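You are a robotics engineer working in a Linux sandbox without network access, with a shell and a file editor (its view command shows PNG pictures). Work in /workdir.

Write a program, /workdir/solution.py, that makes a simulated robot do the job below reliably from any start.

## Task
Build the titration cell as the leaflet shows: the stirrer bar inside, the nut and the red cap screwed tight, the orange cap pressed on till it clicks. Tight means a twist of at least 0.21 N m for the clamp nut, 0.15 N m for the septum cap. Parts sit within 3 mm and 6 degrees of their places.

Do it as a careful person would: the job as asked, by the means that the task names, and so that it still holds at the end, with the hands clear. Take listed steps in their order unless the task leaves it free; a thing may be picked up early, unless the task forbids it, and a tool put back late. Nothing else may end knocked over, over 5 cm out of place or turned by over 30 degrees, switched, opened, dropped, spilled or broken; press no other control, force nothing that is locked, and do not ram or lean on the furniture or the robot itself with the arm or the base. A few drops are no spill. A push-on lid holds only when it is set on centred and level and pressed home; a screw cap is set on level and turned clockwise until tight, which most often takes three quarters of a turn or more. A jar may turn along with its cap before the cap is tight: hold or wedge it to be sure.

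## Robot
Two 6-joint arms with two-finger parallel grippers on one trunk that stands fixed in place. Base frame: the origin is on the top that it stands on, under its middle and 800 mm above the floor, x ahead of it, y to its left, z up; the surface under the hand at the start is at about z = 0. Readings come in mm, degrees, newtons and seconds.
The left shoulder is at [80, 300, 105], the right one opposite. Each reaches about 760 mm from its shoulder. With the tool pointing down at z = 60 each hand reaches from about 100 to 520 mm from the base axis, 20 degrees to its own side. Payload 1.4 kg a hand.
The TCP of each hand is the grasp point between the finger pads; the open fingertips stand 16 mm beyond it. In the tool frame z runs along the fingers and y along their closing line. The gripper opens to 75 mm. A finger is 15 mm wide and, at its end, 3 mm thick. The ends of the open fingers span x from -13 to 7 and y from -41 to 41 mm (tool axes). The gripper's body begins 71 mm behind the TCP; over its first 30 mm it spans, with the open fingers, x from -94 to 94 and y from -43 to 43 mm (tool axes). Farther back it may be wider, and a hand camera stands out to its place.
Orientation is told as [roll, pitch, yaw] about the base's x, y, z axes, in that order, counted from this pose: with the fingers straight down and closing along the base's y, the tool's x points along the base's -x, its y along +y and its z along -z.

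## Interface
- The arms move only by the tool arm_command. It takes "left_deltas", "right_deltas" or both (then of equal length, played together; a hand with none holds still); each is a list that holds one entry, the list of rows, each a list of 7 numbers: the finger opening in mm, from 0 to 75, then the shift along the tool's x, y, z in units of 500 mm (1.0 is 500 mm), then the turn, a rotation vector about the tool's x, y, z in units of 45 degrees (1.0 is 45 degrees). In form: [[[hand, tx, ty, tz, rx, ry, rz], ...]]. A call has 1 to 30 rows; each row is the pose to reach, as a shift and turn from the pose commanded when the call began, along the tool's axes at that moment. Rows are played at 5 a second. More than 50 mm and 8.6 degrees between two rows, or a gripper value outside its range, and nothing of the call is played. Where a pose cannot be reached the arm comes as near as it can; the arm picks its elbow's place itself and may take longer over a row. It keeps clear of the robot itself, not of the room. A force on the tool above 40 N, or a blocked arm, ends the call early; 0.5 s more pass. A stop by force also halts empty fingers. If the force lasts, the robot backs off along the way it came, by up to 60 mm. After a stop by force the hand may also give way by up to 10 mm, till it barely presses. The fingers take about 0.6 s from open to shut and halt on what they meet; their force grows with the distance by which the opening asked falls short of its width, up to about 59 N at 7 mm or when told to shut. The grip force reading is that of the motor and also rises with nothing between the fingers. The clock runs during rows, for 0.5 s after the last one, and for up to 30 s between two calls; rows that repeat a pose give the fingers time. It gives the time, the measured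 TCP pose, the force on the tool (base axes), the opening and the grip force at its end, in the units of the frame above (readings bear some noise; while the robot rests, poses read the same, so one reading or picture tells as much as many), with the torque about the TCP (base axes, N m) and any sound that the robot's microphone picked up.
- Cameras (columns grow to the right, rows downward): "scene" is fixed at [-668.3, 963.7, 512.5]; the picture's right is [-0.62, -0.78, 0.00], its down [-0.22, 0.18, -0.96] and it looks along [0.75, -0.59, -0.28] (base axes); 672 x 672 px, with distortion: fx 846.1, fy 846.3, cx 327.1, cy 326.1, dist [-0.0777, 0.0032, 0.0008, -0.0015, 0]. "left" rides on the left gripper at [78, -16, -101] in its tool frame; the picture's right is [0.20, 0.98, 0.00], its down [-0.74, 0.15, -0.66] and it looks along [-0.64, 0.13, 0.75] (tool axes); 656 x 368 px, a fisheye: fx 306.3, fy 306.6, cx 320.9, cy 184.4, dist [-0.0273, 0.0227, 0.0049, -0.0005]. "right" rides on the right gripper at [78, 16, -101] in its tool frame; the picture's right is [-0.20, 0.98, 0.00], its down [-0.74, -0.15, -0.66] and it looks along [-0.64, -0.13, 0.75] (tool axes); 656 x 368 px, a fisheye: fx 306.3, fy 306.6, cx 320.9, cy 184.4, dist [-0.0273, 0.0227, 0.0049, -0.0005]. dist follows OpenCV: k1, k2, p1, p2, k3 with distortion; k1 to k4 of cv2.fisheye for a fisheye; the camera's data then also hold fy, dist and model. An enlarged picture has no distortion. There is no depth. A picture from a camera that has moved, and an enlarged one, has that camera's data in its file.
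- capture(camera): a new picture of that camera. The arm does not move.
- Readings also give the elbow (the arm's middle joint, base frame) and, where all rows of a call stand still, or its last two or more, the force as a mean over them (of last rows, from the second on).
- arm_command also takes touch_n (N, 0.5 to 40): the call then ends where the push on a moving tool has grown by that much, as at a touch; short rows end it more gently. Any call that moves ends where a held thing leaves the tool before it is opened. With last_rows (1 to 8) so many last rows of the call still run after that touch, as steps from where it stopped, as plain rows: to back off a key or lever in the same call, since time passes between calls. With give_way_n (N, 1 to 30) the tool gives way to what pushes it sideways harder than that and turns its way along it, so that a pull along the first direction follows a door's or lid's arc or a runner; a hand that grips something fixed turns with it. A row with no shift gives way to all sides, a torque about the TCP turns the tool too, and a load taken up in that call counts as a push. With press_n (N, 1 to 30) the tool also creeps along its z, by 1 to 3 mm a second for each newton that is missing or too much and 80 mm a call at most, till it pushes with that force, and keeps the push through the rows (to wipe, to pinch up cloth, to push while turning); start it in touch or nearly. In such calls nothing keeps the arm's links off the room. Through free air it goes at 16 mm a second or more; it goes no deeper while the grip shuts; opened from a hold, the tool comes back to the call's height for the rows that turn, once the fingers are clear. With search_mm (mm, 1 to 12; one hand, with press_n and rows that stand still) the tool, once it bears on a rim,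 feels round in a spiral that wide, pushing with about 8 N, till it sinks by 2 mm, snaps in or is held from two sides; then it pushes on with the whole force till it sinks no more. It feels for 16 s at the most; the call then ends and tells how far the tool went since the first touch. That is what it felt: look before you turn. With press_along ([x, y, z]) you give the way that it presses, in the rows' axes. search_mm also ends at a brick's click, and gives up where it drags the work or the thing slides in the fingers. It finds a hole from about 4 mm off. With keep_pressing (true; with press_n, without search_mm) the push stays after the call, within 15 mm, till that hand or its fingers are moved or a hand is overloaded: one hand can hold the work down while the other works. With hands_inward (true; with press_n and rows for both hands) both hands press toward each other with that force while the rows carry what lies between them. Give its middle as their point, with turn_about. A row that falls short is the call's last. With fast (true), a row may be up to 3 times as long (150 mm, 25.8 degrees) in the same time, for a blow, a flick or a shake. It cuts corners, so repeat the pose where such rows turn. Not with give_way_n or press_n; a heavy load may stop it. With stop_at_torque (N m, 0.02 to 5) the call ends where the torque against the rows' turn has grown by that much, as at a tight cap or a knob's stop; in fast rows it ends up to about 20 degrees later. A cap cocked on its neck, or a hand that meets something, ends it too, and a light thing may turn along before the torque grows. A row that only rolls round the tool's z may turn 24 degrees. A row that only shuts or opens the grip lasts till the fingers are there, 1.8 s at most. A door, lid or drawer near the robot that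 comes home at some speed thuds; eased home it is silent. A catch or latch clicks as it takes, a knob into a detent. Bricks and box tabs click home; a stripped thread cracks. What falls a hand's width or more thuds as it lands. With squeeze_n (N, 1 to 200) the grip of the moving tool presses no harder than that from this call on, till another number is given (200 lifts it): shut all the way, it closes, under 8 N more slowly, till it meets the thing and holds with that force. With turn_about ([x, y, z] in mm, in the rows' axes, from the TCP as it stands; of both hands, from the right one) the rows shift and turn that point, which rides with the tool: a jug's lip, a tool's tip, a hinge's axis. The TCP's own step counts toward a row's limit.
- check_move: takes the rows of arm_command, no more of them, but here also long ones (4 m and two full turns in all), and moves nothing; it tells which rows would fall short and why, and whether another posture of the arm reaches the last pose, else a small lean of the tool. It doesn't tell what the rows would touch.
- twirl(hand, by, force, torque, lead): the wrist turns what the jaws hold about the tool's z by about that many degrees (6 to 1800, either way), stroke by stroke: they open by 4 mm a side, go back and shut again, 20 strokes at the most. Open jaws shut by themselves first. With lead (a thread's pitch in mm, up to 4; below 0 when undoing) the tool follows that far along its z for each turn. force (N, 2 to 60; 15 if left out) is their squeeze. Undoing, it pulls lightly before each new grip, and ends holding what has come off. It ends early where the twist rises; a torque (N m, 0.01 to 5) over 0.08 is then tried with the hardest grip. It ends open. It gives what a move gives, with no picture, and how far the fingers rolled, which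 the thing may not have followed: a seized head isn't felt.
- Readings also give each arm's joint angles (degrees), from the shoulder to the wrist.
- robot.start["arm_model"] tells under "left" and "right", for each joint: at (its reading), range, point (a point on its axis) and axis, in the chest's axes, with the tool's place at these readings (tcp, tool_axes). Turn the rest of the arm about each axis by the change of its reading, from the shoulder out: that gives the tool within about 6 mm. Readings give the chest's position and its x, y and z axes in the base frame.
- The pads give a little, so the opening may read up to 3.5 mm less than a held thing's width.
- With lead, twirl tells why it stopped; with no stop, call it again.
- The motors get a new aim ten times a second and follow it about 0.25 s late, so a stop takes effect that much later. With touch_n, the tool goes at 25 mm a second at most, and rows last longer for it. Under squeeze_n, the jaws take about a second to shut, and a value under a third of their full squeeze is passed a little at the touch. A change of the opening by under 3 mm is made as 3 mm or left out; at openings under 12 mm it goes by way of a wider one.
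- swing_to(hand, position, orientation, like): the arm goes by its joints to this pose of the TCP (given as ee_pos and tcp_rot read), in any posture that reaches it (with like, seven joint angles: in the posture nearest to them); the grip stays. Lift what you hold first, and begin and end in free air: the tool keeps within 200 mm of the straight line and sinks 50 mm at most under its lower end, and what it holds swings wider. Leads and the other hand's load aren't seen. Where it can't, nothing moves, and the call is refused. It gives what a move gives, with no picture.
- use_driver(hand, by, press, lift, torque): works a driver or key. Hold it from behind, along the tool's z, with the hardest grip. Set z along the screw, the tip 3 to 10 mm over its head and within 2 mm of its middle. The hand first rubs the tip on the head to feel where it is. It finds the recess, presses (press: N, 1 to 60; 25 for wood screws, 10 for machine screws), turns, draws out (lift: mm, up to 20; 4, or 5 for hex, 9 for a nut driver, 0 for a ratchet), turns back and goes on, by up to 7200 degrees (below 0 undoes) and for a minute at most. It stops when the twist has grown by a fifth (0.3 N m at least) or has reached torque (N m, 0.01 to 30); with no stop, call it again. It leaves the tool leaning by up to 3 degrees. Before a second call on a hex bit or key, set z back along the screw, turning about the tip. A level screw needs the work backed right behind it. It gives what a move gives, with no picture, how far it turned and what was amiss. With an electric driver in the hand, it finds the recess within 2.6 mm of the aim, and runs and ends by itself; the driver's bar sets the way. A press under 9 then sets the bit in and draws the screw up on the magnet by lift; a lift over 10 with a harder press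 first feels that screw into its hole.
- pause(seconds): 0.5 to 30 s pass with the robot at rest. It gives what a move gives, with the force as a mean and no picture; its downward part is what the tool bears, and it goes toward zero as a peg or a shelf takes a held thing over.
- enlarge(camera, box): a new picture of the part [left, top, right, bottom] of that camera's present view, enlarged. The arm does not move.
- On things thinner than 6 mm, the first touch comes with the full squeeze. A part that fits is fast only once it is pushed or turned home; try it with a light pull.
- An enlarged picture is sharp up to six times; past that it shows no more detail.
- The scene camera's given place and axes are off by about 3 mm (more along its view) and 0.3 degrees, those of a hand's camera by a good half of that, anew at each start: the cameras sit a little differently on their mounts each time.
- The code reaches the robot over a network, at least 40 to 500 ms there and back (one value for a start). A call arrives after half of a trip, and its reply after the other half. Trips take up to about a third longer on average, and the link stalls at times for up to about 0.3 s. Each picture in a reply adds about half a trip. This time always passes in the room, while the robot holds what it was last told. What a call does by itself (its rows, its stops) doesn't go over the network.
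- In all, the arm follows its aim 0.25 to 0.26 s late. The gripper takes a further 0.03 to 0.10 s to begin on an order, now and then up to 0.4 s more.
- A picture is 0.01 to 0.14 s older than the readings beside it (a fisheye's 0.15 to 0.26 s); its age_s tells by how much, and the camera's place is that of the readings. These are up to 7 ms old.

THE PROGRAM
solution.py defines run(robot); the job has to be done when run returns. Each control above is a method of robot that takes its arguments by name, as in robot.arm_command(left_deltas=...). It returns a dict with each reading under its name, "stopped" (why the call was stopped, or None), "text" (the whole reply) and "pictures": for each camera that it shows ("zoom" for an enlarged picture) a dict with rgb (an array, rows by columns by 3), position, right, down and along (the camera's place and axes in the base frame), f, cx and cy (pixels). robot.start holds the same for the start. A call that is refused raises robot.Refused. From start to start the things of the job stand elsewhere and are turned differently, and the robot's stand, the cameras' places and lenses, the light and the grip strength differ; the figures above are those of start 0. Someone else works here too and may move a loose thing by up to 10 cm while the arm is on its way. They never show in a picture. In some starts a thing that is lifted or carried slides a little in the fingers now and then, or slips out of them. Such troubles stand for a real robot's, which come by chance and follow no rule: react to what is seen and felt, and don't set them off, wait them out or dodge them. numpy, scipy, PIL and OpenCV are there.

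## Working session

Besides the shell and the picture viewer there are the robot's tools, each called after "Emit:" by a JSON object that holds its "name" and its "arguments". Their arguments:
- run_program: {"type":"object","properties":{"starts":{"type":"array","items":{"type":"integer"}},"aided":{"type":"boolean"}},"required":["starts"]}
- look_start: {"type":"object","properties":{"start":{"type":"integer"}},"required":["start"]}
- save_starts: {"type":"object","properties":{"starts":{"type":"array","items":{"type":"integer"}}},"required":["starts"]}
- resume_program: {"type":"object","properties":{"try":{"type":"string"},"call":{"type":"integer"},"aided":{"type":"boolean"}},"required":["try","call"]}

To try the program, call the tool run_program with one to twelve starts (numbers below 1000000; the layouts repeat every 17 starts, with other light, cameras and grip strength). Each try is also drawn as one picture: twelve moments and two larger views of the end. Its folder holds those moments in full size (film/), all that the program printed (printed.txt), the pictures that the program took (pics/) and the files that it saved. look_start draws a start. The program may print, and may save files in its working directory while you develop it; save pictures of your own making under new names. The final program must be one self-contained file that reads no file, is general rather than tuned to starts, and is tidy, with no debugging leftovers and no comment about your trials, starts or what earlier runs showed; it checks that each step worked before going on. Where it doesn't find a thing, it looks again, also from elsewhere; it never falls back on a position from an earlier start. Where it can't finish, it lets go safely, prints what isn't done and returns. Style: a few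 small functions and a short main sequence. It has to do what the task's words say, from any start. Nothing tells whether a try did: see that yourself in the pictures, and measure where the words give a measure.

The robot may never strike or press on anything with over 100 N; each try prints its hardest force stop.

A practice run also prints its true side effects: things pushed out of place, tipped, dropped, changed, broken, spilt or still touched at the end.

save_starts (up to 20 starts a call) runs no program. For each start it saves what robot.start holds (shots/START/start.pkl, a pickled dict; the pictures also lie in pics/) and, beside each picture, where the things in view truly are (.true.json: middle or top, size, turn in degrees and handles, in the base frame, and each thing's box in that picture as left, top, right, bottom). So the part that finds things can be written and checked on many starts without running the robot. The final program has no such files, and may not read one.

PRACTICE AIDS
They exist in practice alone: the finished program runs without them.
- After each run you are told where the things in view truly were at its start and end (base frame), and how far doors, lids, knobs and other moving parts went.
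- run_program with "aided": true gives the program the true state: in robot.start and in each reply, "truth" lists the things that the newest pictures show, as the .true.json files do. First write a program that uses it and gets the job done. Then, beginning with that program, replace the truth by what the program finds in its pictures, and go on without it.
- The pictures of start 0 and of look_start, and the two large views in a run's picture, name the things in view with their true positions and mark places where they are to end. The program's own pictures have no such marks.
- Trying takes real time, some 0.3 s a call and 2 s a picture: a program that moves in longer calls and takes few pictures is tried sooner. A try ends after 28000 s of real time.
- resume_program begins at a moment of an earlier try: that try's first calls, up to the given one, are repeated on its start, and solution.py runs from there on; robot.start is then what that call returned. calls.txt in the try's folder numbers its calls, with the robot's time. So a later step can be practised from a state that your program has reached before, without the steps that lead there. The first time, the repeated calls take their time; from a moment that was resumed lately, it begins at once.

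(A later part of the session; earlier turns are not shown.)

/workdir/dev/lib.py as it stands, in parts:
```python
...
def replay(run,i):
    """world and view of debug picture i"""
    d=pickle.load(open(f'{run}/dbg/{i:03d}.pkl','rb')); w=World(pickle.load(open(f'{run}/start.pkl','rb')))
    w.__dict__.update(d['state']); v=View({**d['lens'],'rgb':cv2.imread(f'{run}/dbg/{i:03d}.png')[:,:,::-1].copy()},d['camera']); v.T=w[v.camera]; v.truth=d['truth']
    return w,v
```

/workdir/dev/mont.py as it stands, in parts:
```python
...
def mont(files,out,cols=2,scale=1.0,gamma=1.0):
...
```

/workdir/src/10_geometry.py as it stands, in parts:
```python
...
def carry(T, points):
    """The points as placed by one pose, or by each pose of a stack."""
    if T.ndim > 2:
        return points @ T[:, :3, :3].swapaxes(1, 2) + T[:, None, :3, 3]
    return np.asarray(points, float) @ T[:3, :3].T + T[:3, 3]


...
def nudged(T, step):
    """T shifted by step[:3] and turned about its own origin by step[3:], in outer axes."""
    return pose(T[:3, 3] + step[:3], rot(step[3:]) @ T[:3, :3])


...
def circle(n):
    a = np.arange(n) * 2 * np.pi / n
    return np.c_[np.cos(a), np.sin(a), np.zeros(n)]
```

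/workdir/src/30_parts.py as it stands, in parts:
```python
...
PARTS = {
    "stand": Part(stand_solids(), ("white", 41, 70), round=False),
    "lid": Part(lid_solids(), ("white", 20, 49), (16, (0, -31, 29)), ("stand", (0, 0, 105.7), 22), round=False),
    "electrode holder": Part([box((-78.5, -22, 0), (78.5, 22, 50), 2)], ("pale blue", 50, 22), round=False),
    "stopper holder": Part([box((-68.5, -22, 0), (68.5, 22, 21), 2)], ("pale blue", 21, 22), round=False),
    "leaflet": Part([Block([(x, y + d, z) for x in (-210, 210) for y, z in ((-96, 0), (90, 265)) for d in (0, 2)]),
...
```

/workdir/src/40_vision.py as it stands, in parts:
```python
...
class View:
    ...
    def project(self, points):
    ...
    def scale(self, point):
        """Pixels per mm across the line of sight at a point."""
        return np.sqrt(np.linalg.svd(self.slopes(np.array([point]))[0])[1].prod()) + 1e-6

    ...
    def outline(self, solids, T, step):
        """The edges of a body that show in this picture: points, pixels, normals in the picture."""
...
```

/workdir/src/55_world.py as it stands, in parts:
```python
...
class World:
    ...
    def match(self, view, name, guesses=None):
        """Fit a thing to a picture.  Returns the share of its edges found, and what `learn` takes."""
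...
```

```bash
cd /workdir; cat src/80*.py dev/devtools.py dev/lib.py dev/main7.py dev/main8.py dev/mk.sh dev/mont.py dev/fake.py dev/t18.py dev/t14.py
```

```text
# ---------------------------------------------------------------- skills

def take(rig, name):
    """Pick a part up.  Returns the hand and a stopover, or None if the hand came up empty."""
    world, part = rig.world, PARTS[name]
    side, held, stopover = plan_move(world, name)
    lift = UP * lift_of(name, world[name])
    rig.park(other(side))
    rig.grip[side] = part.width + AIR
    rig.travel(side, shifted(world[name] @ held, lift))
    for height in (lift, UP * 14, UP * 0):
        rig.settle(side, shifted(world[name] @ held, height), 1.0)
        if name not in rig.look(side, [name]) and height is lift:
            return None
    rig.settle(side, world[name] @ held, 0.7)
    if abs(rig.fingers(side, 0) - part.width + 1.5) > 4:
        rig.fingers(side, part.width + AIR)
        rig.shift(side, lift)
        return None
    clasp(world, side, name)
    rig.shift(side, lift, 5)
    rig.look(side, [name])
    return side, stopover


def clasp(world, side, name):
    """The shut fingers have drawn the part into their middle plane; it now moves with them."""
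    part = PARTS[name]
    world.hand_over(name, side)
    T = world.local[name]
    axis, grip = T[:3, 2], carry(T, part.tips)
    level = pose(grip * [1, 0, 1], rot(swing(axis, unit(axis * [1, 0, 1]))) @ T[:3, :3]) @ pose(-np.array(part.tips))
    arm = lever(level[:3, 3] - grip)
    doubt = spread((0.7, 0.3, 0.7), 1.0) if part.round else spread((0.7, 0.3, 0.7), 2.0)
    world.put(name, level, arm @ doubt @ arm.T, side)


def holding_pose(world, side, name, T, height):
    """The best spin of a pose for the hand that holds the part, as an offset; None if out of reach."""
    part = PARTS[name]
    spins = np.array([spin(b) for b in (BEARINGS if part.round else [0])])
    scores = Room(world).rate(side, T @ spins @ inv(world.local[name]), part.width + AIR, UP * height)
    return spins[middle_best(scores)] if scores.max() > 0 else None


def post_watcher(rig, side, mouth, tools):
    """Put the free hand where its camera sees the mouth from another side than the working one."""
    world = rig.world
    eye = carry(tools[0], world.local[side + " camera"][:3, 3])
    keep_off = [robot_cloud(world, side, tools), robot_cloud(world, side, world[side])]
    goal = viewpoint(world, other(side), mouth + circle(6) * 8 + UP * 4, 230, keep_off, [eye])
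    return goal is not None and rig.travel(other(side), goal)


def hosts(name):
    return hosts(PARTS[name].host) + [PARTS[name].host] if PARTS[name].host else []


def bring(rig, side, name):
    """Hold a part just over its seat.  Returns a function for the tool pose that seats it."""
    world, part = rig.world, PARTS[name]
    turn = holding_pose(world, side, name, seat_pose(world, name), part.travel + HOVER)

    def seated():
        return seat_pose(world, name) @ turn @ inv(world.local[name])

    mouth = seat_pose(world, name)[:3, 3] + UP * part.travel
    watched = post_watcher(rig, side, mouth, np.array([shifted(seated(), UP * (part.travel + h)) for h in (0, 40)]))
    rig.travel(side, shifted(seated(), UP * (part.travel + HOVER)))
    world.loosen(name, spread((0.7, 0.1, 0.7), (0.3, 1.5, 0.3)))
    names = hosts(name)[-2:] + [name]
    for height in (HOVER, 4, 4):
        rig.settle(side, shifted(seated(), UP * (part.travel + height)), 0.5, world.local[name][:3, 3])
        around = np.vstack([carry(world[name], part.hull), mouth + circle(8) * 45 - UP * 20])
        for hand in [side, other(side)][:1 + watched]:
            rig.look(hand, names, around)
    rig.settle(side, shifted(seated(), UP * (part.travel + 3)), 0.4, world.local[name][:3, 3])
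    return seated


def height_over_seat(world, name):
    return (world[name] - seat_pose(world, name))[2, 3]


def press(rig, side, point, force, rest=3):
    """Push straight down at a point with a force, and ease off again."""
    start, read = rig.aim[side], rig.world.read[side]
    ramp = [start @ inv(read) @ rig.world.links[side].straining(read, point, -UP * f)
            for f in np.linspace(0, force, int(force / 2) + 2)]
    rig.play(side, ramp[1:], rest=rest)
    rig.play(side, ramp[-2::-1], rest=1)


def lower(rig, side, name):
    """Let a part slide down into its seat; returns how far over it it came to rest."""
    world, behind = rig.world, 0
    while behind < 5:
        before = height_over_seat(world, name)
        step = min(max(before, 0) + 3, 7 if before > PARTS[name].travel - 5 else 20)
        rig.shift(side, -UP * step, 1.5)
        behind += step - (before - height_over_seat(world, name))
        if name == "stirrer bar" and before < 20:
            break
    return height_over_seat(world, name), behind


def let_go(rig, side, name, parent, height=40):
    rig.world.hand_over(name, parent)
    rig.world.loosen(name, spread(1, 1.5))
    rig.fingers(side, PARTS[name].width + AIR)
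    rig.shift(side, UP * height, 5)


def about(point, degrees):
    return pose(point) @ spin(degrees) @ pose(-point)


def stroke_range(world, side, name):
    """How far the hand can swing clockwise and back about a part's axis, in degrees."""
    room, axis = Room(world, [name]), seat_pose(world, name)[:3, 3]
    steps = np.arange(1, 25) * 5
    free = [room.rate(side, np.array([about(axis, way * a) @ world[side] for a in steps]), PARTS[name].width + AIR)
            for way in (-1, 1)]
    return [5 * int(np.cumprod(scores > 0.25).sum()) for scores in free]


def swing_hand(rig, side, axis, degrees, step, **options):
    world, count = rig.world, int(abs(degrees) / step) + 1
    offset = rig.aim[side] @ inv(world.reading_for(side, world[side]))
    path = [offset @ world.reading_for(side, about(axis, degrees * (k + 1) / count) @ world[side]) for k in range(count)]
    return rig.play(side, path, rest=3, **options)


# ---- development only
import json, pickle, sys, time, os
np.set_printoptions(precision=1,suppress=True,linewidth=200)
LONG={'titration stand':'stand','cell lid':'lid','blue indicator electrode':'blue electrode','green generator electrode':'green electrode','septum cap':'red cap','drying tube cap':'orange cap'}
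def truth_pose(t):
    n=LONG.get(t['name'],t['name']); off={'stand':9.7,'lid':16}.get(n,0); h=t['size'][2]
    return n,pose(t['centre'])@spin(t['yaw'])@pose(R=rot([t['tilt'],0,0]))@pose([0,-off,-h/2 if t['tilt'] else t['foot_top_z'][0]-t['centre'][2]])
def overlay(view,bodies,k=1,step=1.0,im=None):
    if im is None: im=cv2.resize(view.rgb[:,:,::-1].copy(),None,fx=k,fy=k,interpolation=cv2.INTER_CUBIC)
    for solids,T in bodies:
        _,uv,_=view.outline(solids,T,max(step,6/k/view.scale(T[:3,3])))
        for u,v in uv: cv2.circle(im,(int(((u+.5)*k-.5)*16),int(((v+.5)*k-.5)*16)),10,(255,0,255),-1,cv2.LINE_AA,4)
    return im
class Dev:
    n=0; calls=0; truth={}; verbose=True; log=None
def say(*a): print(*a,file=Dev.log,flush=True)
class Spy:
    def __init__(s,r): s.r=r; s.start=r.start; s.Refused=r.Refused
    def __getattr__(s,k):
        def f(**kw):
            r=getattr(s.r,k)(**kw); Dev.calls+=1
            Dev.truth={LONG.get(t['name'],t['name']):t for t in r.get('truth',[])}
            ex=[l for l in r['text'].split('\n') if not l.startswith(('left_','right_','chest','clock','left joints','right joints'))]
            if k=='arm_command' and ex: say('   !',Dev.calls,ex)
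            return r
        return f
def instrument(robot):
    Dev.log=open('log.txt','w'); os.makedirs('dbg',exist_ok=True)
    pic,match,learn=Rig.picture,World.match,World.learn
    def picture(self,side,points=None):
        v=pic(self,side,points); Dev.n+=1; v.id=Dev.n; v.im=v.rgb[:,:,::-1].copy()
        w=self.world; state=dict(flaws=w.flaws,read=w.read,opening=w.opening,parent=w.parent,local=w.local,P=w.P.astype(np.float64))
        cv2.imwrite('dbg/%03d.png'%v.id,v.im)
        pickle.dump(dict(state=state,lens={k:x for k,x in v.lens.items() if k!='rgb'},camera=v.camera,truth=Dev.truth,call=Dev.calls),open('dbg/%03d.pkl'%v.id,'wb'))
        return v
    def m(self,view,name,*a,**k):
        share,les=match(self,view,name,*a,**k)
        if les is not None:
            T=nudged(self[name],les[2])
            if share>SEEN*0.6: overlay(view,[(PARTS[name].solids,T)],im=view.im); cv2.imwrite('dbg/%03d.jpg'%view.id,view.im)
            t=Dev.truth.get(name); err=(carry(self[name],PARTS[name].middle*[0,1,1])-t['centre']) if t else ''
            say('  p%d %s %s %.2f'%(view.id,view.camera[0],name,share),les[2],'chi %.0f'%(les[2]@np.linalg.solve(les[1],les[2])),'est-true',err,t['tilt'] if t else '')
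        else: say('  p%d %s %s none'%(view.id,view.camera[0],name))
        return share,les
    Rig.picture,World.match=picture,m
    pickle.dump({k:v for k,v in robot.start.items()},open('start.pkl','wb'))
    return Spy(robot)
def status(rig,side,name,tag=''):
    w=rig.world; r=rig.reply; S=seat_pose(w,name); T=w[name]
    say(' ',tag,'c%d'%Dev.calls,'off seat',T[:3,3]-S[:3,3],'tilt %.1f'%angle(T[:3,2],S[:3,2]),'lag',gap(w.read[side],rig.aim[side]),'F',r[side+'_wrist_force'],r[side+'_torque'],'g',r[side+'_opening'])
def aided_start(rig):
    w=rig.world
    for t in rig.robot.start['truth']:
        n,T=truth_pose(t); w.put(n,T,spread((.5,.5,.2),(.2,.2,1) if upright(T) else 2))
    for side in SIDES: rig.shift(side,UP*15); rig.park(side)
    for side in SIDES:
        eyes=[]
        for k in range(2):
            g=viewpoint(w,side,carry(w['stand'],PARTS['stand'].hull[::5]),300,[robot_cloud(w,other(side),w[other(side)])],eyes,'stand')
            rig.travel(side,g); rig.look(side,['stand']); eyes.append(w[side+' camera'][:3,3])
        rig.park(side); say(side,w.flaws[side])
import glob, json, pickle, sys
sys.path.insert(0,'/workdir/dev')
for _f in sorted(glob.glob('/workdir/src/*.py')):
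    exec(compile(open(_f).read(),_f,'exec'))
exec(compile(open('/workdir/dev/devtools.py').read(),'devtools','exec'))
from mont import mont
np.set_printoptions(precision=2,suppress=True,linewidth=160)
def loadpic(stem):
    p=json.load(open(stem+'.json')); p['rgb']=cv2.imread(stem+'.png')[:,:,::-1].copy(); return p
def shape_report(items,solids,blur=0.3,free=(1,1,1,1),minn=15):
    """items: [(view,T)] -> per circle / wall least-squares corrections"""
    acc={}
    for view,T in items:
        eye=carry(inv(T),view.eye); scale=view.scale(T[:3,3]); R=T[:3,:3]
        for si,s in enumerate(solids):
            for gi,(p,al,out) in enumerate(s.edges(eye,max(0.7,3/scale))):
                P=carry(T,p); uv=view.project(P); keep=view.inside(uv)
                keep[keep]=~hidden(view.eye,carry(T,p+.2*out)[keep],[(solids,T)]+view.screens)
                if keep.sum()<1: continue
                p,al,P,uv,out=p[keep],al[keep],P[keep],uv[keep],out[keep]
                nr=unit(view.project(P+.1*al@R.T)-uv)[:,::-1]*[1,-1]; sg=max(blur*scale,.9)
                off,cl=view.crossings(uv,nr,int(3*sg)+1); pull=cl*np.exp(-.5*(off/sg)**2)
                j=pull.argmax(1); ii=np.arange(len(j)); miss=off[ii,j]; w=pull[ii,j]
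                a=np.einsum('nij,nj->ni',view.slopes(P),nr)@R
                if isinstance(s,Lathe):
                    rad=unit((p-s.at)*[1,1,0]); key=(si,'c',*s.profile[s.corners[gi]]) if gi<len(s.corners) else (si,'w',round(float(norm((p-s.at)[:,:2],axis=1).mean()),1),round(float(p[:,2].mean())))
                else: continue
                J=np.c_[(a*rad).sum(1),a[:,2],a[:,0],a[:,1]]*free
                acc.setdefault(key,[]).append(np.c_[J,miss,w])
    for key in sorted(acc):
        A=np.vstack(acc[key]); J,m,w=A[:,:4],A[:,4],A[:,5]
        if len(A)<minn: continue
        x=np.linalg.solve(J.T@(J*w[:,None])+np.eye(4)*30,J.T@(w*m))
        print(key[0],key[1],'%5.1f %5.1f'%key[2:],'n%5d found %.2f'%(len(A),w.mean()),'dr,dz,dx,dy',x.round(2))
EXTRA={0:{'stirrer bar':(400,-80)},4:{'stirrer bar':(430,-330)},7:{'stirrer bar':(400,-250)},8:{'septum':(400,-380)}}
def true_world(s):
    from lay import layout
    w=World(pickle.load(open(f'/workdir/shots/{s%17}/start.pkl','rb')))
    for t in layout(s).values(): w.put(*truth_pose(t),spread(1,1))
    for n,p in EXTRA.get(s%17,{}).items(): w.put(n,pose([*p,0]),spread(1,1))
    return w
def replay(run,i):
    """world and view of debug picture i"""
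    d=pickle.load(open(f'{run}/dbg/{i:03d}.pkl','rb')); w=World(pickle.load(open(f'{run}/start.pkl','rb')))
    w.__dict__.update(d['state']); v=View({**d['lens'],'rgb':cv2.imread(f'{run}/dbg/{i:03d}.png')[:,:,::-1].copy()},d['camera']); v.T=w[v.camera]; v.truth=d['truth']
    return w,v
def screw_test(rig,side,name,limit):
    w=rig.world; total=0; axis=seat_pose(w,name)[:3,3]
    for stroke in range(12):
        cw,ccw=stroke_range(w,side,name); say('range',cw,ccw)
        for k in range(cw//10):
            a=w[side]; swing_hand(rig,side,axis,-10,3); total+=gap(a,w[side])[5]; status(rig,side,name,'turn %d'%total)
            if gap(w.read[side],rig.aim[side])[5]<-limit: return
        back=min(cw//10*10+ccw,110); w.hand_over(name,'lid'); goal=about(axis,back)@w[side]
        rig.fingers(side,PARTS[name].width+AIR); rig.aim[side]=w.read[side]; swing_hand(rig,side,axis,back,6); rig.settle(side,goal,0.7)
        rig.look(side,['lid',name]); rig.fingers(side,0); w.hand_over(name,side); rig.shift(side,-UP*3)
def run(robot):
    rig=Rig(instrument(robot)); w=rig.world
    aided_start(rig)
    for name in ['lid','clamp nut','septum','red cap']:
        say('==',name)
        side,stop=take(rig,name); say(side,stop,'held',w.local[name][:3,3],w.local[name][:3,2],rig.reply[side+'_opening'])
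        bring(rig,side,name); status(rig,side,name,'over')
        left,behind=lower(rig,side,name); status(rig,side,name,'down')
        rig.shift(side,UP*(behind-3),1.5); status(rig,side,name,'eased')
        if name in('clamp nut','red cap'): screw_test(rig,side,name,4.5)
        if name=='septum':
            for f in(5,10,20): press(rig,side,w[name][:3,3],f); status(rig,side,name,'pressed')
        let_go(rig,side,name,PARTS[name].host,60 if name=='stirrer bar' else 35)
        rig.look(other(side),hosts(name)+[name]); rig.look(side,hosts(name)+[name]); status(rig,side,name,'end')
SURVEY=[(10,60),(-40,90),(-60,110),(-20,-90),(10,-110),(45,0)]
def run(robot):
    rig=Rig(instrument(robot)); w=rig.world
    for side in SIDES: rig.shift(side,UP*15); rig.park(side)
    for side in SIDES:
        rig.grip[side]=10
        for p in SURVEY: rig.park(side,*p); rig.picture(side)
#!/bin/bash
cd /workdir; cat src/*.py dev/devtools.py "$@" > solution.py; python3 -c "
import ast;ast.parse(open('solution.py').read())"
import sys, cv2, numpy as np
def mont(files,out,cols=2,scale=1.0,gamma=1.0):
    ims=[cv2.imread(f) if isinstance(f,str) else f for f in files]
    h=max(i.shape[0] for i in ims); w=max(i.shape[1] for i in ims)
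    ims=[cv2.copyMakeBorder(i,0,h-i.shape[0],0,w-i.shape[1],cv2.BORDER_CONSTANT) for i in ims]
    while len(ims)%cols: ims.append(np.zeros_like(ims[0]))
    m=np.vstack([np.hstack(ims[i:i+cols]) for i in range(0,len(ims),cols)])
    if scale!=1: m=cv2.resize(m,None,fx=scale,fy=scale,interpolation=cv2.INTER_AREA if scale<1 else cv2.INTER_CUBIC)
    if gamma!=1: m=(255*(m/255.)**gamma).astype(np.uint8)
    cv2.imwrite(out,m)
if __name__=='__main__':
    mont(sys.argv[5:],sys.argv[1],int(sys.argv[2]),float(sys.argv[3]),float(sys.argv[4]))
"""A kinematic stand-in for the robot: catches crashes before a real try."""
exec(open('/workdir/dev/lib.py').read())
from lay import layout
class Fake:
    Refused=RuntimeError
    def __init__(s,n):
        s.start=pickle.load(open(f'/workdir/shots/{n}/start.pkl','rb')); s.start['truth']=list(layout(n).values())
        s.T={h:tool_pose(s.start,h) for h in SIDES}; s.g={h:75 for h in SIDES}; s.width=10
    def reply(s):
        r=dict(text='',stopped=None,truth=[])
        for h in SIDES:
            r.update({h+'_ee_pos':s.T[h][:3,3],h+'_tcp_rot':Rotation.from_matrix(s.T[h][:3,:3]@FINGERS_DOWN).as_euler('xyz',degrees=True),h+'_opening':s.g[h],h+'_wrist_force':[0,0,0],h+'_torque':[0,0,0]})
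        return r
    def arm_command(s,**kw):
        for h in SIDES:
            if h+'_deltas' in kw:
                rows=np.array(kw[h+'_deltas'][0]); assert len(rows)<=30; r=rows[-1]
                s.T[h]=s.T[h]@pose(r[1:4]*500,rot(r[4:]*45)); s.g[h]=r[0] if r[0] else s.width
        return s.reply()
    def enlarge(s,camera,box): return {**s.reply(),'pictures':{'zoom':s.start['pictures'][camera]}}
    def capture(s,camera): return {**s.reply(),'pictures':{camera:s.start['pictures'][camera]}}
exec(open('/workdir/dev/fake.py').read())
os.chdir('/tmp'); f=Fake(6); rig=Rig(instrument(f)); w=rig.world
t=time.time(); aided_start(rig); print(time.time()-t)
_m=World.measure; World.measure=lambda s,v,n: True
for name in ['stirrer bar','lid','clamp nut']:
    f.width=PARTS[name].width-1.5; side,stop=take(rig,name); print(time.time()-t,side,stop); bring(rig,side,name); status(rig,side,name); print(time.time()-t)
    rig.shift(side,-UP*PARTS[name].travel); press(rig,side,w[name][:3,3],20); let_go(rig,side,name,PARTS[name].host)
exec(open('/workdir/dev/lib.py').read())
import time
ORDER=['stirrer bar','lid','clamp nut','septum','red cap','yellow stopper','blue electrode','green electrode','drying tube','orange cap']
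print(len(hand_cloud('left',30)),{n:len(p.cloud) for n,p in PARTS.items()})
for s in map(int,sys.argv[1:]):
    w=true_world(s); t0=time.time(); out=''
    for n in ORDER:
        p=PARTS[n]; A=levelled(p,w[n]); lift=40+(50-p.foot if p.foot else 0)
        pick=rate_grasps(Room(w),p,A,UP*lift)
        L=pose(p.seat,rot([0,0,0]))
        if n=='stirrer bar': L=inv(w['stand'])@pose(carry(w['stand'],p.seat),rot([0,-20,0]))
        w.put(n,L,spread(1,1),p.host)
        place=rate_grasps(Room(w),p,levelled(p,w[n]),UP*max(p.travel+HOVER,30))
        m=match(p,pick,place)
        out+=' %s:%.1f%s%d'%(n[:3],m[0],m[1][0],m[2])+('(%.1f,%.1f)'%(pick.max(),place.max()) if m[0]<0.5 else '')
    print(s,out,'%.0fs'%(time.time()-t0),flush=True)
```

```bash
cd /workdir; cat dev/lay.py; python3 dev/lay.py | cut -c1-260; ls runs; ls runs/012_start6; ls shots/0 shots/0/pics; cat shots/0/pics/*scene.true.json | head -c 3000
```

```text
import json,glob,sys
short={'titration stand':'stand','cell lid':'lid','stirrer bar':'bar','septum':'sept','yellow stopper':'stop','blue indicator electrode':'blue','green generator electrode':'green','drying tube':'tube','clamp nut':'nut','septum cap':'red','drying tube cap':'org','electrode holder':'EH','stopper holder':'SH','leaflet':'leaf'}
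def layout(s):
    out={}
    for f in glob.glob(f'/workdir/shots/{s%17}/pics/*.true.json'):
        d=json.load(open(f))
        d=d if isinstance(d,list) else d.get('things',d)
        for t in d: out[short[t['name']]]=t
    return out
if __name__=='__main__':
    for s in range(17):
        L=layout(s); print(s,' '.join('%s(%d,%d%s)'%(k,*L[k]['centre'][:2],',%d'%L[k]['yaw'] if k in('stand','lid','EH','SH','leaf') else '') for k in short.values() if k in L))
0 stand(320,26,175) lid(239,266,118) sept(388,-332) stop(517,-110) blue(352,-202) green(468,102) tube(355,-258) nut(182,448) red(315,411) org(196,-39) EH(352,-202,-87) SH(260,-190,-90) leaf(565,360,-86)
1 stand(173,-11,117) lid(331,177,-115) bar(301,-155) sept(438,-400) stop(545,-362) blue(391,-239) green(519,-276) tube(406,-293) nut(449,243) red(280,390) org(291,294) EH(391,-239,-75) SH(260,-290,-90) leaf(583,218,-90)
2 stand(340,150,-90) lid(287,553,-121) bar(447,149) sept(434,-2) stop(453,-150) blue(381,-110) green(129,-179) tube(380,-166) nut(222,217) red(263,299) org(375,41) EH(381,-110,-91) SH(260,-90,-90) leaf(563,464,-85)
3 stand(413,-133,46) lid(164,-134,110) bar(174,-418) sept(170,-309) stop(262,-258) blue(355,-371) green(362,50) tube(340,-425) nut(-1,147) red(296,45) org(265,229) EH(355,-371,-105) SH(210,-340,-90) leaf(516,239,-88)
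4 stand(304,15,10) lid(376,271,-25) sept(301,-192) stop(188,-255) blue(367,-204) green(507,-133) tube(374,-260) nut(183,175) red(299,152) org(128,-45) EH(367,-204,-83) SH(250,-188,-82) leaf(578,368,-91)
5 stand(316,-57,-81) lid(263,214,179) bar(110,-176) sept(160,-476) stop(129,-137) blue(399,-318) green(214,-213) tube(426,-366) nut(63,-120) red(260,59) org(152,205) EH(400,-317,-62) SH(210,-340,-90) leaf(532,97,-90)
6 stand(353,-87,-166) lid(339,112,-162) bar(187,-424) sept(170,-372) stop(290,-260) blue(478,-353) green(311,-493) tube(472,-409) nut(192,-93) red(437,162) org(195,69) EH(478,-353,-96) SH(260,-390,-90) leaf(581,155,-89)
7 stand(346,80,-86) lid(356,272,-92) sept(309,-330) stop(134,-157) blue(489,-64) green(232,-37) tube(490,-120) nut(242,242) red(419,368) org(323,434) EH(489,-64,-89) SH(260,-190,-90) leaf(572,343,-90)
8 stand(366,-28,168) lid(197,175,87) bar(434,-293) stop(185,-189) blue(345,-240) green(141,-197) tube(339,-295) nut(392,331) red(321,367) org(217,-40) EH(345,-240,-96) SH(260,-290,-90) leaf(570,264,-92)
9 stand(340,-150,-90) lid(113,-129,-155) bar(343,-246) sept(297,-313) stop(377,-460) blue(474,-285) green(467,-153) tube(465,-341) nut(568,-96) red(329,254) org(197,-341) EH(473,-285,-99) SH(260,-390,-90) leaf(582,167,-89)
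10 stand(373,-35,-29) lid(241,205,-33) bar(102,103) sept(149,-310) stop(193,-70) blue(318,-258) green(142,71) tube(304,-312) nut(232,34) red(276,374) org(234,90) EH(318,-258,-104) SH(210,-240,-90) leaf(533,329,-90)
11 stand(194,-93,-78) lid(135,100,6) bar(357,-451) sept(299,-494) stop(352,-90) blue(406,-329) green(333,9) tube(412,-384) nut(284,76) red(398,-144) org(345,-171) EH(406,-329,-84) SH(210,-340,-90) leaf(508,224,-88)
12 stand(286,29,-44) lid(318,304,124) bar(461,-25) sept(320,-211) stop(511,-164) blue(372,-182) green(457,-276) tube(375,-238) nut(435,300) red(131,81) org(448,-87) EH(372,-182,-87) SH(260,-190,-90) leaf(579,350,-90)
13 stand(327,-81,-19) lid(152,135,50) bar(296,-345) sept(299,-290) stop(517,-480) blue(468,-358) green(123,-171) tube(490,-409) nut(392,67) red(289,51) org(355,-285) EH(468,-358,-67) SH(260,-390,-90) leaf(569,121,-90)
14 stand(437,98,87) lid(220,379,22) bar(307,-114) sept(460,-73) stop(378,-190) blue(386,-74) green(326,-207) tube(374,-129) nut(367,435) red(370,232) org(285,94) EH(386,-74,-102) SH(260,-90,-90) leaf(542,485,-95)
15 stand(233,-198,-84) lid(197,-12,-51) bar(319,-327) sept(469,-361) stop(200,-496) blue(436,-254) green(440,-115) tube(419,-307) nut(253,121) red(379,189) org(78,95) EH(436,-254,-107) SH(260,-390,-90) leaf(516,176,-88)
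16 stand(291,29,-83) lid(138,447,47) bar(412,-124) sept(442,-31) stop(414,-362) blue(468,-190) green(121,-184) tube(457,-245) nut(318,158) red(340,387) org(285,345) EH(468,-190,-101) SH(260,-190,-90) leaf(583,323,-90)
002_start0
003_start0
004_start12
004_start6
005_start12
005_start29
006_start6
007_start6
008_start6
009_start6
010_start6
011_start6
012_start6
013_start102
013_start103
013_start104
013_start105
013_start106
013_start107
013_start109
013_start110
013_start111
013_start112
013_start113
013_start116
calls.txt
dbg
film
film.png
log.txt
pics
printed.txt
solution.py
start.pkl
shots/0:
pics
start.pkl

shots/0/pics:
000_left.json
000_left.png
000_left.true.json
000_right.json
000_right.png
000_right.true.json
000_scene.json
000_scene.png
000_scene.true.json
{"time_s": 0.0, "things": [{"name": "titration stand", "centre": [320.0, 26.0, 67.0], "size": [140.0, 156.0, 134.0], "yaw": 175.0, "tilt": 0, "foot_top_z": [0.0, 134.0], "box": [378, 307, 465, 401]}, {"name": "cell lid", "centre": [239.0, 266.0, 24.0], "size": [98.0, 130.0, 47.0], "yaw": 118.0, "tilt": 0, "foot_top_z": [0.0, 47.0], "box": [279, 402, 353, 450]}, {"name": "septum", "centre": [388.0, -332.0, 8.0], "size": [15.0, 15.0, 16.0], "yaw": -74.0, "tilt": 0, "foot_top_z": [0.0, 16.0]}, {"name": "yellow stopper", "centre": [517.0, -110.0, 16.0], "size": [18.0, 18.0, 32.0], "yaw": -107.0, "tilt": 0, "foot_top_z": [0.0, 32.0], "box": [383, 328, 392, 345]}, {"name": "blue indicator electrode", "centre": [352.0, -202.0, 65.0], "size": [17.0, 17.0, 118.0], "yaw": -87.0, "tilt": 0, "foot_top_z": [6.0, 124.0], "box": [479, 292, 489, 332]}, {"name": "green generator electrode", "centre": [468.0, 102.0, 49.0], "size": [26.0, 26.0, 98.0], "yaw": -169.0, "tilt": 0, "foot_top_z": [0.0, 98.0], "box": [309, 318, 324,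 375]}, {"name": "drying tube", "centre": [355.0, -258.0, 69.0], "size": [19.0, 19.0, 63.0], "yaw": -87.0, "tilt": 0, "foot_top_z": [37.0, 100.0], "box": [496, 299, 507, 327]}, {"name": "clamp nut", "centre": [182.0, 448.0, 9.0], "size": [28.0, 28.0, 17.0], "yaw": 175.0, "tilt": 0, "foot_top_z": [0.0, 17.0], "box": [226, 471, 248, 491]}, {"name": "septum cap", "centre": [315.0, 411.0, 11.0], "size": [25.0, 25.0, 21.0], "yaw": 129.0, "tilt": 0, "foot_top_z": [0.0, 21.0], "box": [201, 430, 219, 450]}, {"name": "drying tube cap", "centre": [196.0, -39.0, 8.0], "size": [25.0, 25.0, 16.0], "yaw": -54.0, "tilt": 0, "foot_top_z": [0.0, 16.0], "box": [477, 388, 492, 402]}, {"name": "electrode holder", "centre": [352.0, -202.0, 25.0], "size": [157.0, 44.0, 50.0], "yaw": -87.0, "tilt": 0, "foot_top_z": [0.0, 50.0], "box": [446, 322, 516, 367]}, {"name": "leaflet", "centre": [565.0, 360.0, 133.0], "size": [420.0, 193.0, 265.0], "yaw": -86.0, "tilt": 0, "foot_top_z": [0.0, 265.0], "box": [12, 217, 292, 441]}, {"name": "stopper holder", "centre": [260.0, -190.0, 11.0], "size": [137.0, 44.0, 21.0], "yaw": -90.0, "tilt": 0, "foot_top_z": [0.0, 21.0], "box": [480, 349, 548, 380]}]}
```

View /workdir/start0/pics/000_scene.png

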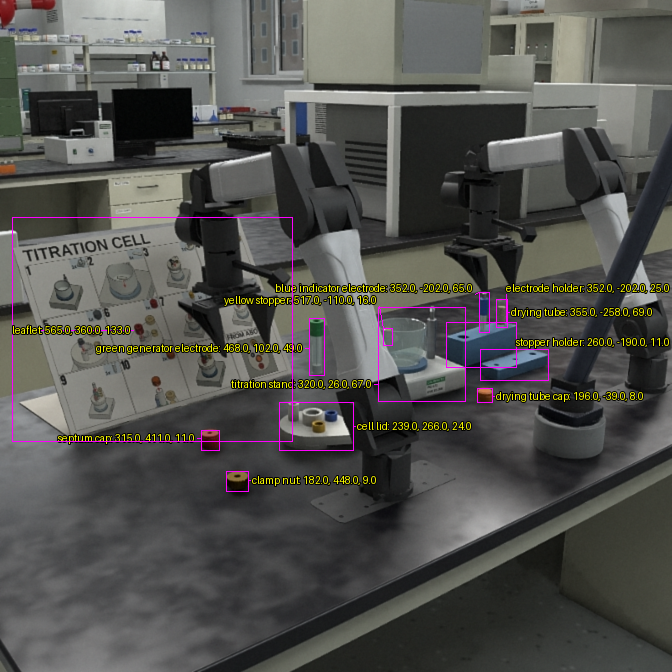

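```bash
cd /workdir; ls runs/012_start6/dbg | grep jpg | tr '\n' ' '; grep -v '^   !' runs/012_start6/log.txt | cut -c1-170 | grep -n -E '==|over|down|eased|end|pressed|held|range' | head -50; grep -c . runs/012_start6/calls.txt
```

```text
001.jpg 002.jpg 003.jpg 004.jpg 005.jpg 006.jpg 007.jpg 008.jpg 009.jpg 010.jpg 011.jpg 012.jpg 013.jpg 014.jpg 015.jpg 016.jpg 017.jpg 018.jpg 019.jpg 020.jpg 021.jpg 022.jpg 023.jpg 024.jpg 025.jpg 026.jpg 027.jpg 028.jpg 029.jpg 030.jpg 031.jpg 032.jpg 033.jpg 034.jpg 035.jpg 036.jpg 037.jpg 038.jpg 039.jpg 040.jpg 041.jpg 042.jpg 043.jpg 044.jpg 045.jpg 046.jpg 047.jpg 048.jpg 049.jpg 050.jpg 051.jpg 052.jpg 053.jpg 054.jpg 055.jpg 056.jpg 057.jpg 058.jpg 059.jpg 060.jpg 061.jpg 062.jpg 063.jpg 064.jpg 065.jpg 066.jpg 067.jpg 068.jpg 069.jpg 070.jpg 071.jpg 072.jpg 073.jpg 074.jpg 075.jpg 076.jpg 7:== lid
12:right None held [ 42.7 -10.6  28.2] [-0.5  0.  -0.9] 15.0
25:  over c71 off seat [ 0.3  0.4 22.2] tilt 0.1 lag [-0.2 -0.5  2.7  0.1 -0.   0.1] F [0.0, 1.0, -1.9] [0.06, 0.01, 0.06] g 15.0
26:  down c74 off seat [ 0.4 -0.5  0.1] tilt 0.5 lag [-0.1  0.5 -4.7 -0.2  0.4  0.1] F [1.7, 1.7, 3.7] [-0.13, 0.17, -0.03] g 15.0
27:  eased c75 off seat [ 0.5 -0.7  0.1] tilt 0.5 lag [-0.3  0.7 -0.3 -0.2  0.4  0.2] F [0.2, 0.2, -0.2] [0.03, 0.04, -0.02] g 15.0
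32:  end c79 off seat [-0.6 -0.1 -0. ] tilt 0.1 lag [ 0.1  0.5 -6.3 -0.9  1.4  0.1] F [-0.9, -0.8, -1.3] [0.03, -0.01, 0.02] g 27.9
33:== clamp nut
38:left None held [ 9.9 -0.  20. ] [-0.6  0.  -0.8] 0.0
57:  over c136 off seat [0.6 0.  9.5] tilt 0.2 lag [-0.6  0.2  1.6  0.  -0.1 -0. ] F [-2.3, 2.9, -1.1] [-0.03, -0.03, 0.0] g 0.0
58:  down c139 off seat [ 1.3 -1.5  0.1] tilt 0.6 lag [-1.3  1.7 -6.1  0.5  0.2 -0. ] F [0.7, -0.8, 4.1] [0.05, 0.03, 0.02] g 0.0
59:  eased c140 off seat [ 1.3 -1.6  0.2] tilt 0.6 lag [-1.3  1.8 -1.4  0.5  0.2 -0. ] F [-1.5, 2.2, -1.3] [-0.02, -0.02, 0.0] g 0.0
60:range 30 60
66:range 80 10
77:range 75 10
87:range 75 15
97:range 80 10
108:range 60 15
117:range 55 5
125:range 55 20
133:range 0 0
136:range 0 0
139:range 0 0
142:range 0 0
151:  end c281 off seat [  4.8   1.6 -23.4] tilt 2.9 lag [10.2 -3.  15.  -1.9 -3.6  0.7] F [-1.5, 2.5, -1.7] [-0.01, -0.01, 0.02] g 40.0
152:== septum
157:right None held [ 5.2 -0.  25. ] [-0.4 -0.  -0.9] 13.3
176:  over c327 off seat [ 0.   0.2 10.6] tilt 0.2 lag [ 0.1 -0.1 -0.9 -0.1  0.2 -0.1] F [2.1, 0.8, 1.3] [0.02, 0.01, 0.0] g 13.3
177:  down c329 off seat [-0.7  0.6  3.5] tilt 1.1 lag [ 1.  -0.4 -7.3 -0.7  0.8 -0.1] F [0.5, 0.6, 3.2] [0.0, 0.08, 0.03] g 13.3
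178:  eased c330 off seat [-0.4  0.3  3.5] tilt 1.1 lag [ 0.7 -0.1 -3.7 -0.7  0.8 -0.1] F [-0.6, -0.9, 0.0] [0.02, 0.03, 0.0] g 13.3
179:  pressed c332 off seat [-0.7  0.7  3.8] tilt 1.0 lag [ 1.  -0.5 -4.  -0.5  0.8 -0.2] F [-1.5, -1.0, -2.3] [0.05, -0.04, 0.0] g 13.3
180:  pressed c334 off seat [-0.9  1.1  3.7] tilt 0.9 lag [ 1.2 -1.  -3.9 -0.5  0.8  0. ] F [1.7, 2.6, 2.0] [-0.04, 0.02, 0.03] g 13.3
181:  pressed c336 off seat [-0.6  0.3  3.5] tilt 0.9 lag [ 0.9 -0.2 -3.7 -0.5  0.8  0.1] F [-0.7, -1.1, 0.0] [0.02, 0.0, -0.01] g 13.1
188:  end c340 off seat [-1.7 -0.2  2.5] tilt 1.3 lag [ 2.5  1.1 -3.1 -0.5  0.8  0. ] F [-0.8, -2.5, -1.8] [0.05, -0.03, -0.01] g 27.0
189:== red cap
194:left None held [ 5.8  0.3 22.8] [-0.5 -0.  -0.9] 23.6
213:  over c392 off seat [ 0.8 -0.2 24.6] tilt 0.4 lag [-0.7  0.1 -2.7  0.3  0.3 -0.1] F [-0.2, 0.9, -0.3] [0.01, 0.0, -0.01] g 23.6
214:  down c394 off seat [ 1.   0.2 19.6] tilt 1.4 lag [ -0.7  -0.4 -11.5   1.    0.9  -0.2] F [0.2, -0.8, 4.5] [0.04, 0.03, 0.02] g 23.6
215:  eased c395 off seat [ 1.3  0.3 19.8] tilt 1.1 lag [-1.1 -0.5 -5.9  0.8  0.8 -0.2] F [-0.6, 1.7, -0.9] [-0.01, 0.0, -0.02] g 23.6
216:range 45 55
223:range 100 0
236:range 100 0
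249:range 100 0
262:range 100 0
275:range 95 0
287:range 90 5
299:range 90 15
311:range 95 20
323:range 90 20
335:range 85 25
346:range 85 25
588
```

```bash
cd /workdir; sed -n '152,215p' runs/012_start6/log.txt | cut -c1-150; 
```

```text
  p35 l lid 0.71 [ 0.1  0.6  0.1  0.  -0.  -0. ] chi 4 est-true [ 1.8 -0.1 -0. ] 0
  p35 l clamp nut none
range 0 0
  p36 l lid 0.70 [ 0.4  0.8 -0.2  0.   0.  -0.1] chi 7 est-true [ 1.8 -0.1 -0. ] 0
  p36 l clamp nut none
range 0 0
  p37 l lid 0.70 [ 0.7  1.8 -0.1  0.1  0.  -0. ] chi 18 est-true [ 1.7 -0.1 -0. ] 0
  p37 l clamp nut none
range 0 0
  p38 l lid 0.28 [-1.3 -2.1 -0.7 -0.   0.2 -0.2] chi 58 est-true [ 1.7 -0.1 -0. ] 0
  p38 l clamp nut none
  p39 r stand 0.74 [ 1.  -0.6 -0.5 -0.2 -0.  -0.1] chi 20 est-true [ 0.9  1.2 -0.7] 0
  p39 r lid 0.77 [-0.5  0.3  0.   0.1  0.  -0.1] chi 14 est-true [ 1.7 -0.1  0. ] 0
  p39 r clamp nut 0.55 [ 0.   0.9  0.6 -0.6 -0.  -0. ] chi 1 est-true [180.6 -52.6 101.8] 0
  p40 l stand 0.75 [-0.2 -2.8  0.4 -0.3 -0.   0.1] chi 22 est-true [ 1.   1.2 -0.7] 0
  p40 l lid 0.73 [-0.6  0.2  0.3  0.1 -0.  -0.1] chi 6 est-true [1.6 0.1 0. ] 0
  p40 l clamp nut none
  end c281 off seat [  4.8   1.6 -23.4] tilt 2.9 lag [10.2 -3.  15.  -1.9 -3.6  0.7] F [-1.5, 2.5, -1.7] [-0.01, -0.01, 0.02] g 40.0
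== septum
  p41 r septum 0.67 [-3.7 -2.4  2.3 -0.7  0.8  0.1] chi 12 est-true [0. 0. 0.] 0
  p42 r septum 0.65 [ 0.5 -0.4 -0.2 -0.2  0.   0. ] chi 2 est-true [-0.3 -0.3  0.1] 0
  p43 r septum 0.59 [ 0.   0.2  0.2 -0.3 -0.  -0. ] chi 0 est-true [-0.3 -0.3  0. ] 0
  p44 r septum 0.50 [-0.3 -1.6 -0.5 -0.8 -0.1  0. ] chi 2 est-true [-0.1 -0.5 -0.4] 2
right None held [ 5.2 -0.  25. ] [-0.4 -0.  -0.9] 13.3
  p45 r stand none
  p45 r lid 0.74 [-0.1 -0.3 -0.1  0.   0.4 -0.1] chi 3 est-true [ 1.6  0.3 -0.1] 0
  p45 r septum 0.56 [ 1.9  0.9 -1.2  0.5 -1.2  0. ] chi 3 est-true [ 4.   1.4 -1.9] 1
  p46 l stand 0.72 [-0.1 -4.6  0.5 -0.1 -0.  -0.3] chi 21 est-true [ 1.   1.4 -0.7] 0
  p46 l lid 0.68 [-0.4  2.1 -0.2 -0.2 -0.1 -0.1] chi 30 est-true [ 1.6  0.1 -0.1] 0
  p46 l septum 0.39 [ 1.   1.6 -0.6  0.1 -0.3 -0. ] chi 4 est-true [ 4.4  1.7 -2.2] 1
  p47 r stand 0.77 [ 0.4 -1.4 -0.6 -0.3 -0.  -0. ] chi 17 est-true [ 1.   1.4 -0.7] 0
  p47 r lid 0.74 [ 0.4  0.5  0.1  0.1  0.1 -0.1] chi 9 est-true [ 1.7  0.3 -0.2] 0
  p47 r septum 0.58 [ 0.7  0.2 -0.5 -0.  -0.4 -0. ] chi 1 est-true [ 5.9  2.6 -2.7] 2
  p48 l stand 0.68 [ 0.2 -0.8 -0.4  0.1  0.   0. ] chi 6 est-true [ 1.   1.4 -0.7] 0
  p48 l lid 0.80 [-0.5  2.1  0.2 -0.   0.  -0.1] chi 23 est-true [ 1.7  0.4 -0.2] 0
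  p48 l septum 0.23 [-0.5  1.2  0.4 -0.1 -0.1  0. ] chi 1 est-true [ 5.9  2.6 -2.7] 2
  p49 r stand 0.68 [-0.8  0.6  0.1  0.1  0.1  0. ] chi 8 est-true [ 1.   1.4 -0.7] 0
  p49 r lid 0.74 [-0.5  0.6  0.7  0.1 -0.1  0. ] chi 16 est-true [ 1.7  0.4 -0.2] 0
  p49 r septum 0.62 [ 0.7  0.4 -0.5  0.  -0.3 -0. ] chi 1 est-true [ 4.6  2.1 -2.1] 2
  p50 l stand 0.70 [-0.2 -0.6 -0.4  0.1  0.1 -0. ] chi 9 est-true [ 1.   1.4 -0.7] 0
  p50 l lid 0.70 [-0.8  2.   0.2 -0.   0.  -0.1] chi 29 est-true [ 1.7  0.5 -0.2] 0
  p50 l septum 0.35 [-0.2  1.   0.2 -0.   0.   0. ] chi 0 est-true [ 4.7  2.1 -2.1] 2
  over c327 off seat [ 0.   0.2 10.6] tilt 0.2 lag [ 0.1 -0.1 -0.9 -0.1  0.2 -0.1] F [2.1, 0.8, 1.3] [0.02, 0.01, 0.0] g 13.3
  down c329 off seat [-0.7  0.6  3.5] tilt 1.1 lag [ 1.  -0.4 -7.3 -0.7  0.8 -0.1] F [0.5, 0.6, 3.2] [0.0, 0.08, 0.03] g 13.3
  eased c330 off seat [-0.4  0.3  3.5] tilt 1.1 lag [ 0.7 -0.1 -3.7 -0.7  0.8 -0.1] F [-0.6, -0.9, 0.0] [0.02, 0.03, 0.0] g 13.3
  pressed c332 off seat [-0.7  0.7  3.8] tilt 1.0 lag [ 1.  -0.5 -4.  -0.5  0.8 -0.2] F [-1.5, -1.0, -2.3] [0.05, -0.04, 0.0] g 13.3
  pressed c334 off seat [-0.9  1.1  3.7] tilt 0.9 lag [ 1.2 -1.  -3.9 -0.5  0.8  0. ] F [1.7, 2.6, 2.0] [-0.04, 0.02, 0.03] g 13.3
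  pressed c336 off seat [-0.6  0.3  3.5] tilt 0.9 lag [ 0.9 -0.2 -3.7 -0.5  0.8  0.1] F [-0.7, -1.1, 0.0] [0.02, 0.0, -0.01] g 13.1
  p51 l stand 0.76 [ 0.5 -1.  -0.5  0.  -0.   0.1] chi 11 est-true [ 1.   1.4 -0.7] 0
  p51 l lid 0.76 [-0.4  2.1  0.4 -0.1 -0.  -0. ] chi 18 est-true [ 1.7  0.5 -0.3] 0
  p51 l septum 0.28 [ 0.3 -1.3 -3.3 -0.9  0.3 -0. ] chi 7 est-true [ 0.5  0.4 -1.2] 38
  p52 r stand 0.70 [ 0.1  0.  -0.7 -0.   0.   0. ] chi 2 est-true [ 1.   1.4 -0.7] 0
  p52 r lid 0.78 [-0.4  0.2  0.6  0.1  0.1 -0. ] chi 5 est-true [ 1.7  0.6 -0.3] 0
  p52 r septum 0.51 [-0.9 -0.3 -1.4  0.8  0.7  0. ] chi 3 est-true [ 0.5  0.3 -1. ] 38
  end c340 off seat [-1.7 -0.2  2.5] tilt 1.3 lag [ 2.5  1.1 -3.1 -0.5  0.8  0. ] F [-0.8, -2.5, -1.8] [0.05, -0.03, -0.01] g 27.0
== red cap
  p53 l red cap 0.66 [ 1.5  1.7 -2.6 -0.3 -0.3  0.1] chi 10 est-true [ 0.   0.  -0.5] 0
  p54 l red cap 0.73 [ 1.  -0.6 -0.7 -0.1 -0.1 -0. ] chi 1 est-true [ 0.1  0.5 -0.6] 0
  p55 l red cap 0.72 [ 0.7 -0.9 -0.7 -0.1 -0.2 -0. ] chi 5 est-true [ 0.1  0.5 -0.6] 0
  p56 l red cap 0.65 [ 1.7 -0.2 -0.8  0.6  0.9 -0. ] chi 5 est-true [ 0.7 -0.2  0.2] 1
left None held [ 5.8  0.3 22.8] [-0.5 -0.  -0.9] 23.6
  p57 l stand 0.67 [ 0.6 -0.1  0.9 -0.2  0.1  0.1] chi 4 est-true [ 0.9  1.1 -0.7] 0
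  p57 l lid 0.81 [-0.4  1.   0.5 -0.1  0.  -0.3] chi 11 est-true [ 1.6  0.3 -0.2] 0
  p57 l red cap 0.74 [ 0.9 -0.7 -0.6  0.2  0.5  0. ] chi 2 est-true [2.3 1.  0.1] 0
```

```bash
cd /workdir; cat > dev/crop.py <<'EOF'
"""crop.py run out cols half gamma  i:name ... : enlarged crops around the estimated part, with overlay beside"""
exec(open('/workdir/dev/lib.py').read())
def crop(run,i,name,mm=None,px=330,truth=False,gamma=0.7,both=True,at=None):
    w,v=replay(run,i); p=PARTS[name]
    T=w[name]
    sh,les=w.match(v,name)
    if les is not None and sh>0.2: T=nudged(T,les[2])
    c=carry(T,p.middle if at is None else at); uv=v.project(c); h=(mm or p.size*1.35)*v.scale(c); k=px/(2*h)
    M=np.array([[k,0,-k*uv[0]+px/2],[0,k,-k*uv[1]+px/2]])
    im=cv2.warpAffine(v.rgb[:,:,::-1],M,(px,px),flags=cv2.INTER_CUBIC); im=(255*(im/255.)**gamma).astype(np.uint8)
    o=im.copy(); _,q,_=v.outline(p.solids,T,6/k/v.scale(c))
    for u in q@M[:,:2].T+M[:,2]: cv2.circle(o,(int(u[0]*16),int(u[1]*16)),12,(255,0,255),-1,cv2.LINE_AA,4)
    cv2.putText(im,'%d %.2f'%(i,sh),(3,14),0,.5,(0,255,255),1)
    return [im,o] if both else [o]
if __name__=='__main__':
    run,out,cols=sys.argv[1],sys.argv[2],int(sys.argv[3]); ims=[]
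    for a in sys.argv[4:]:
        i,n=a.split(':'); n=[k for k in PARTS if k.startswith(n)][0]; ims+=crop(run,int(i),n)
    mont(ims,out,cols)
EOF
python3 dev/crop.py runs/012_start6 /tmp/a.png 4 41:sep 43:sep 44:sep 49:sep 55:red 57:red
```

```text
(no output)
```

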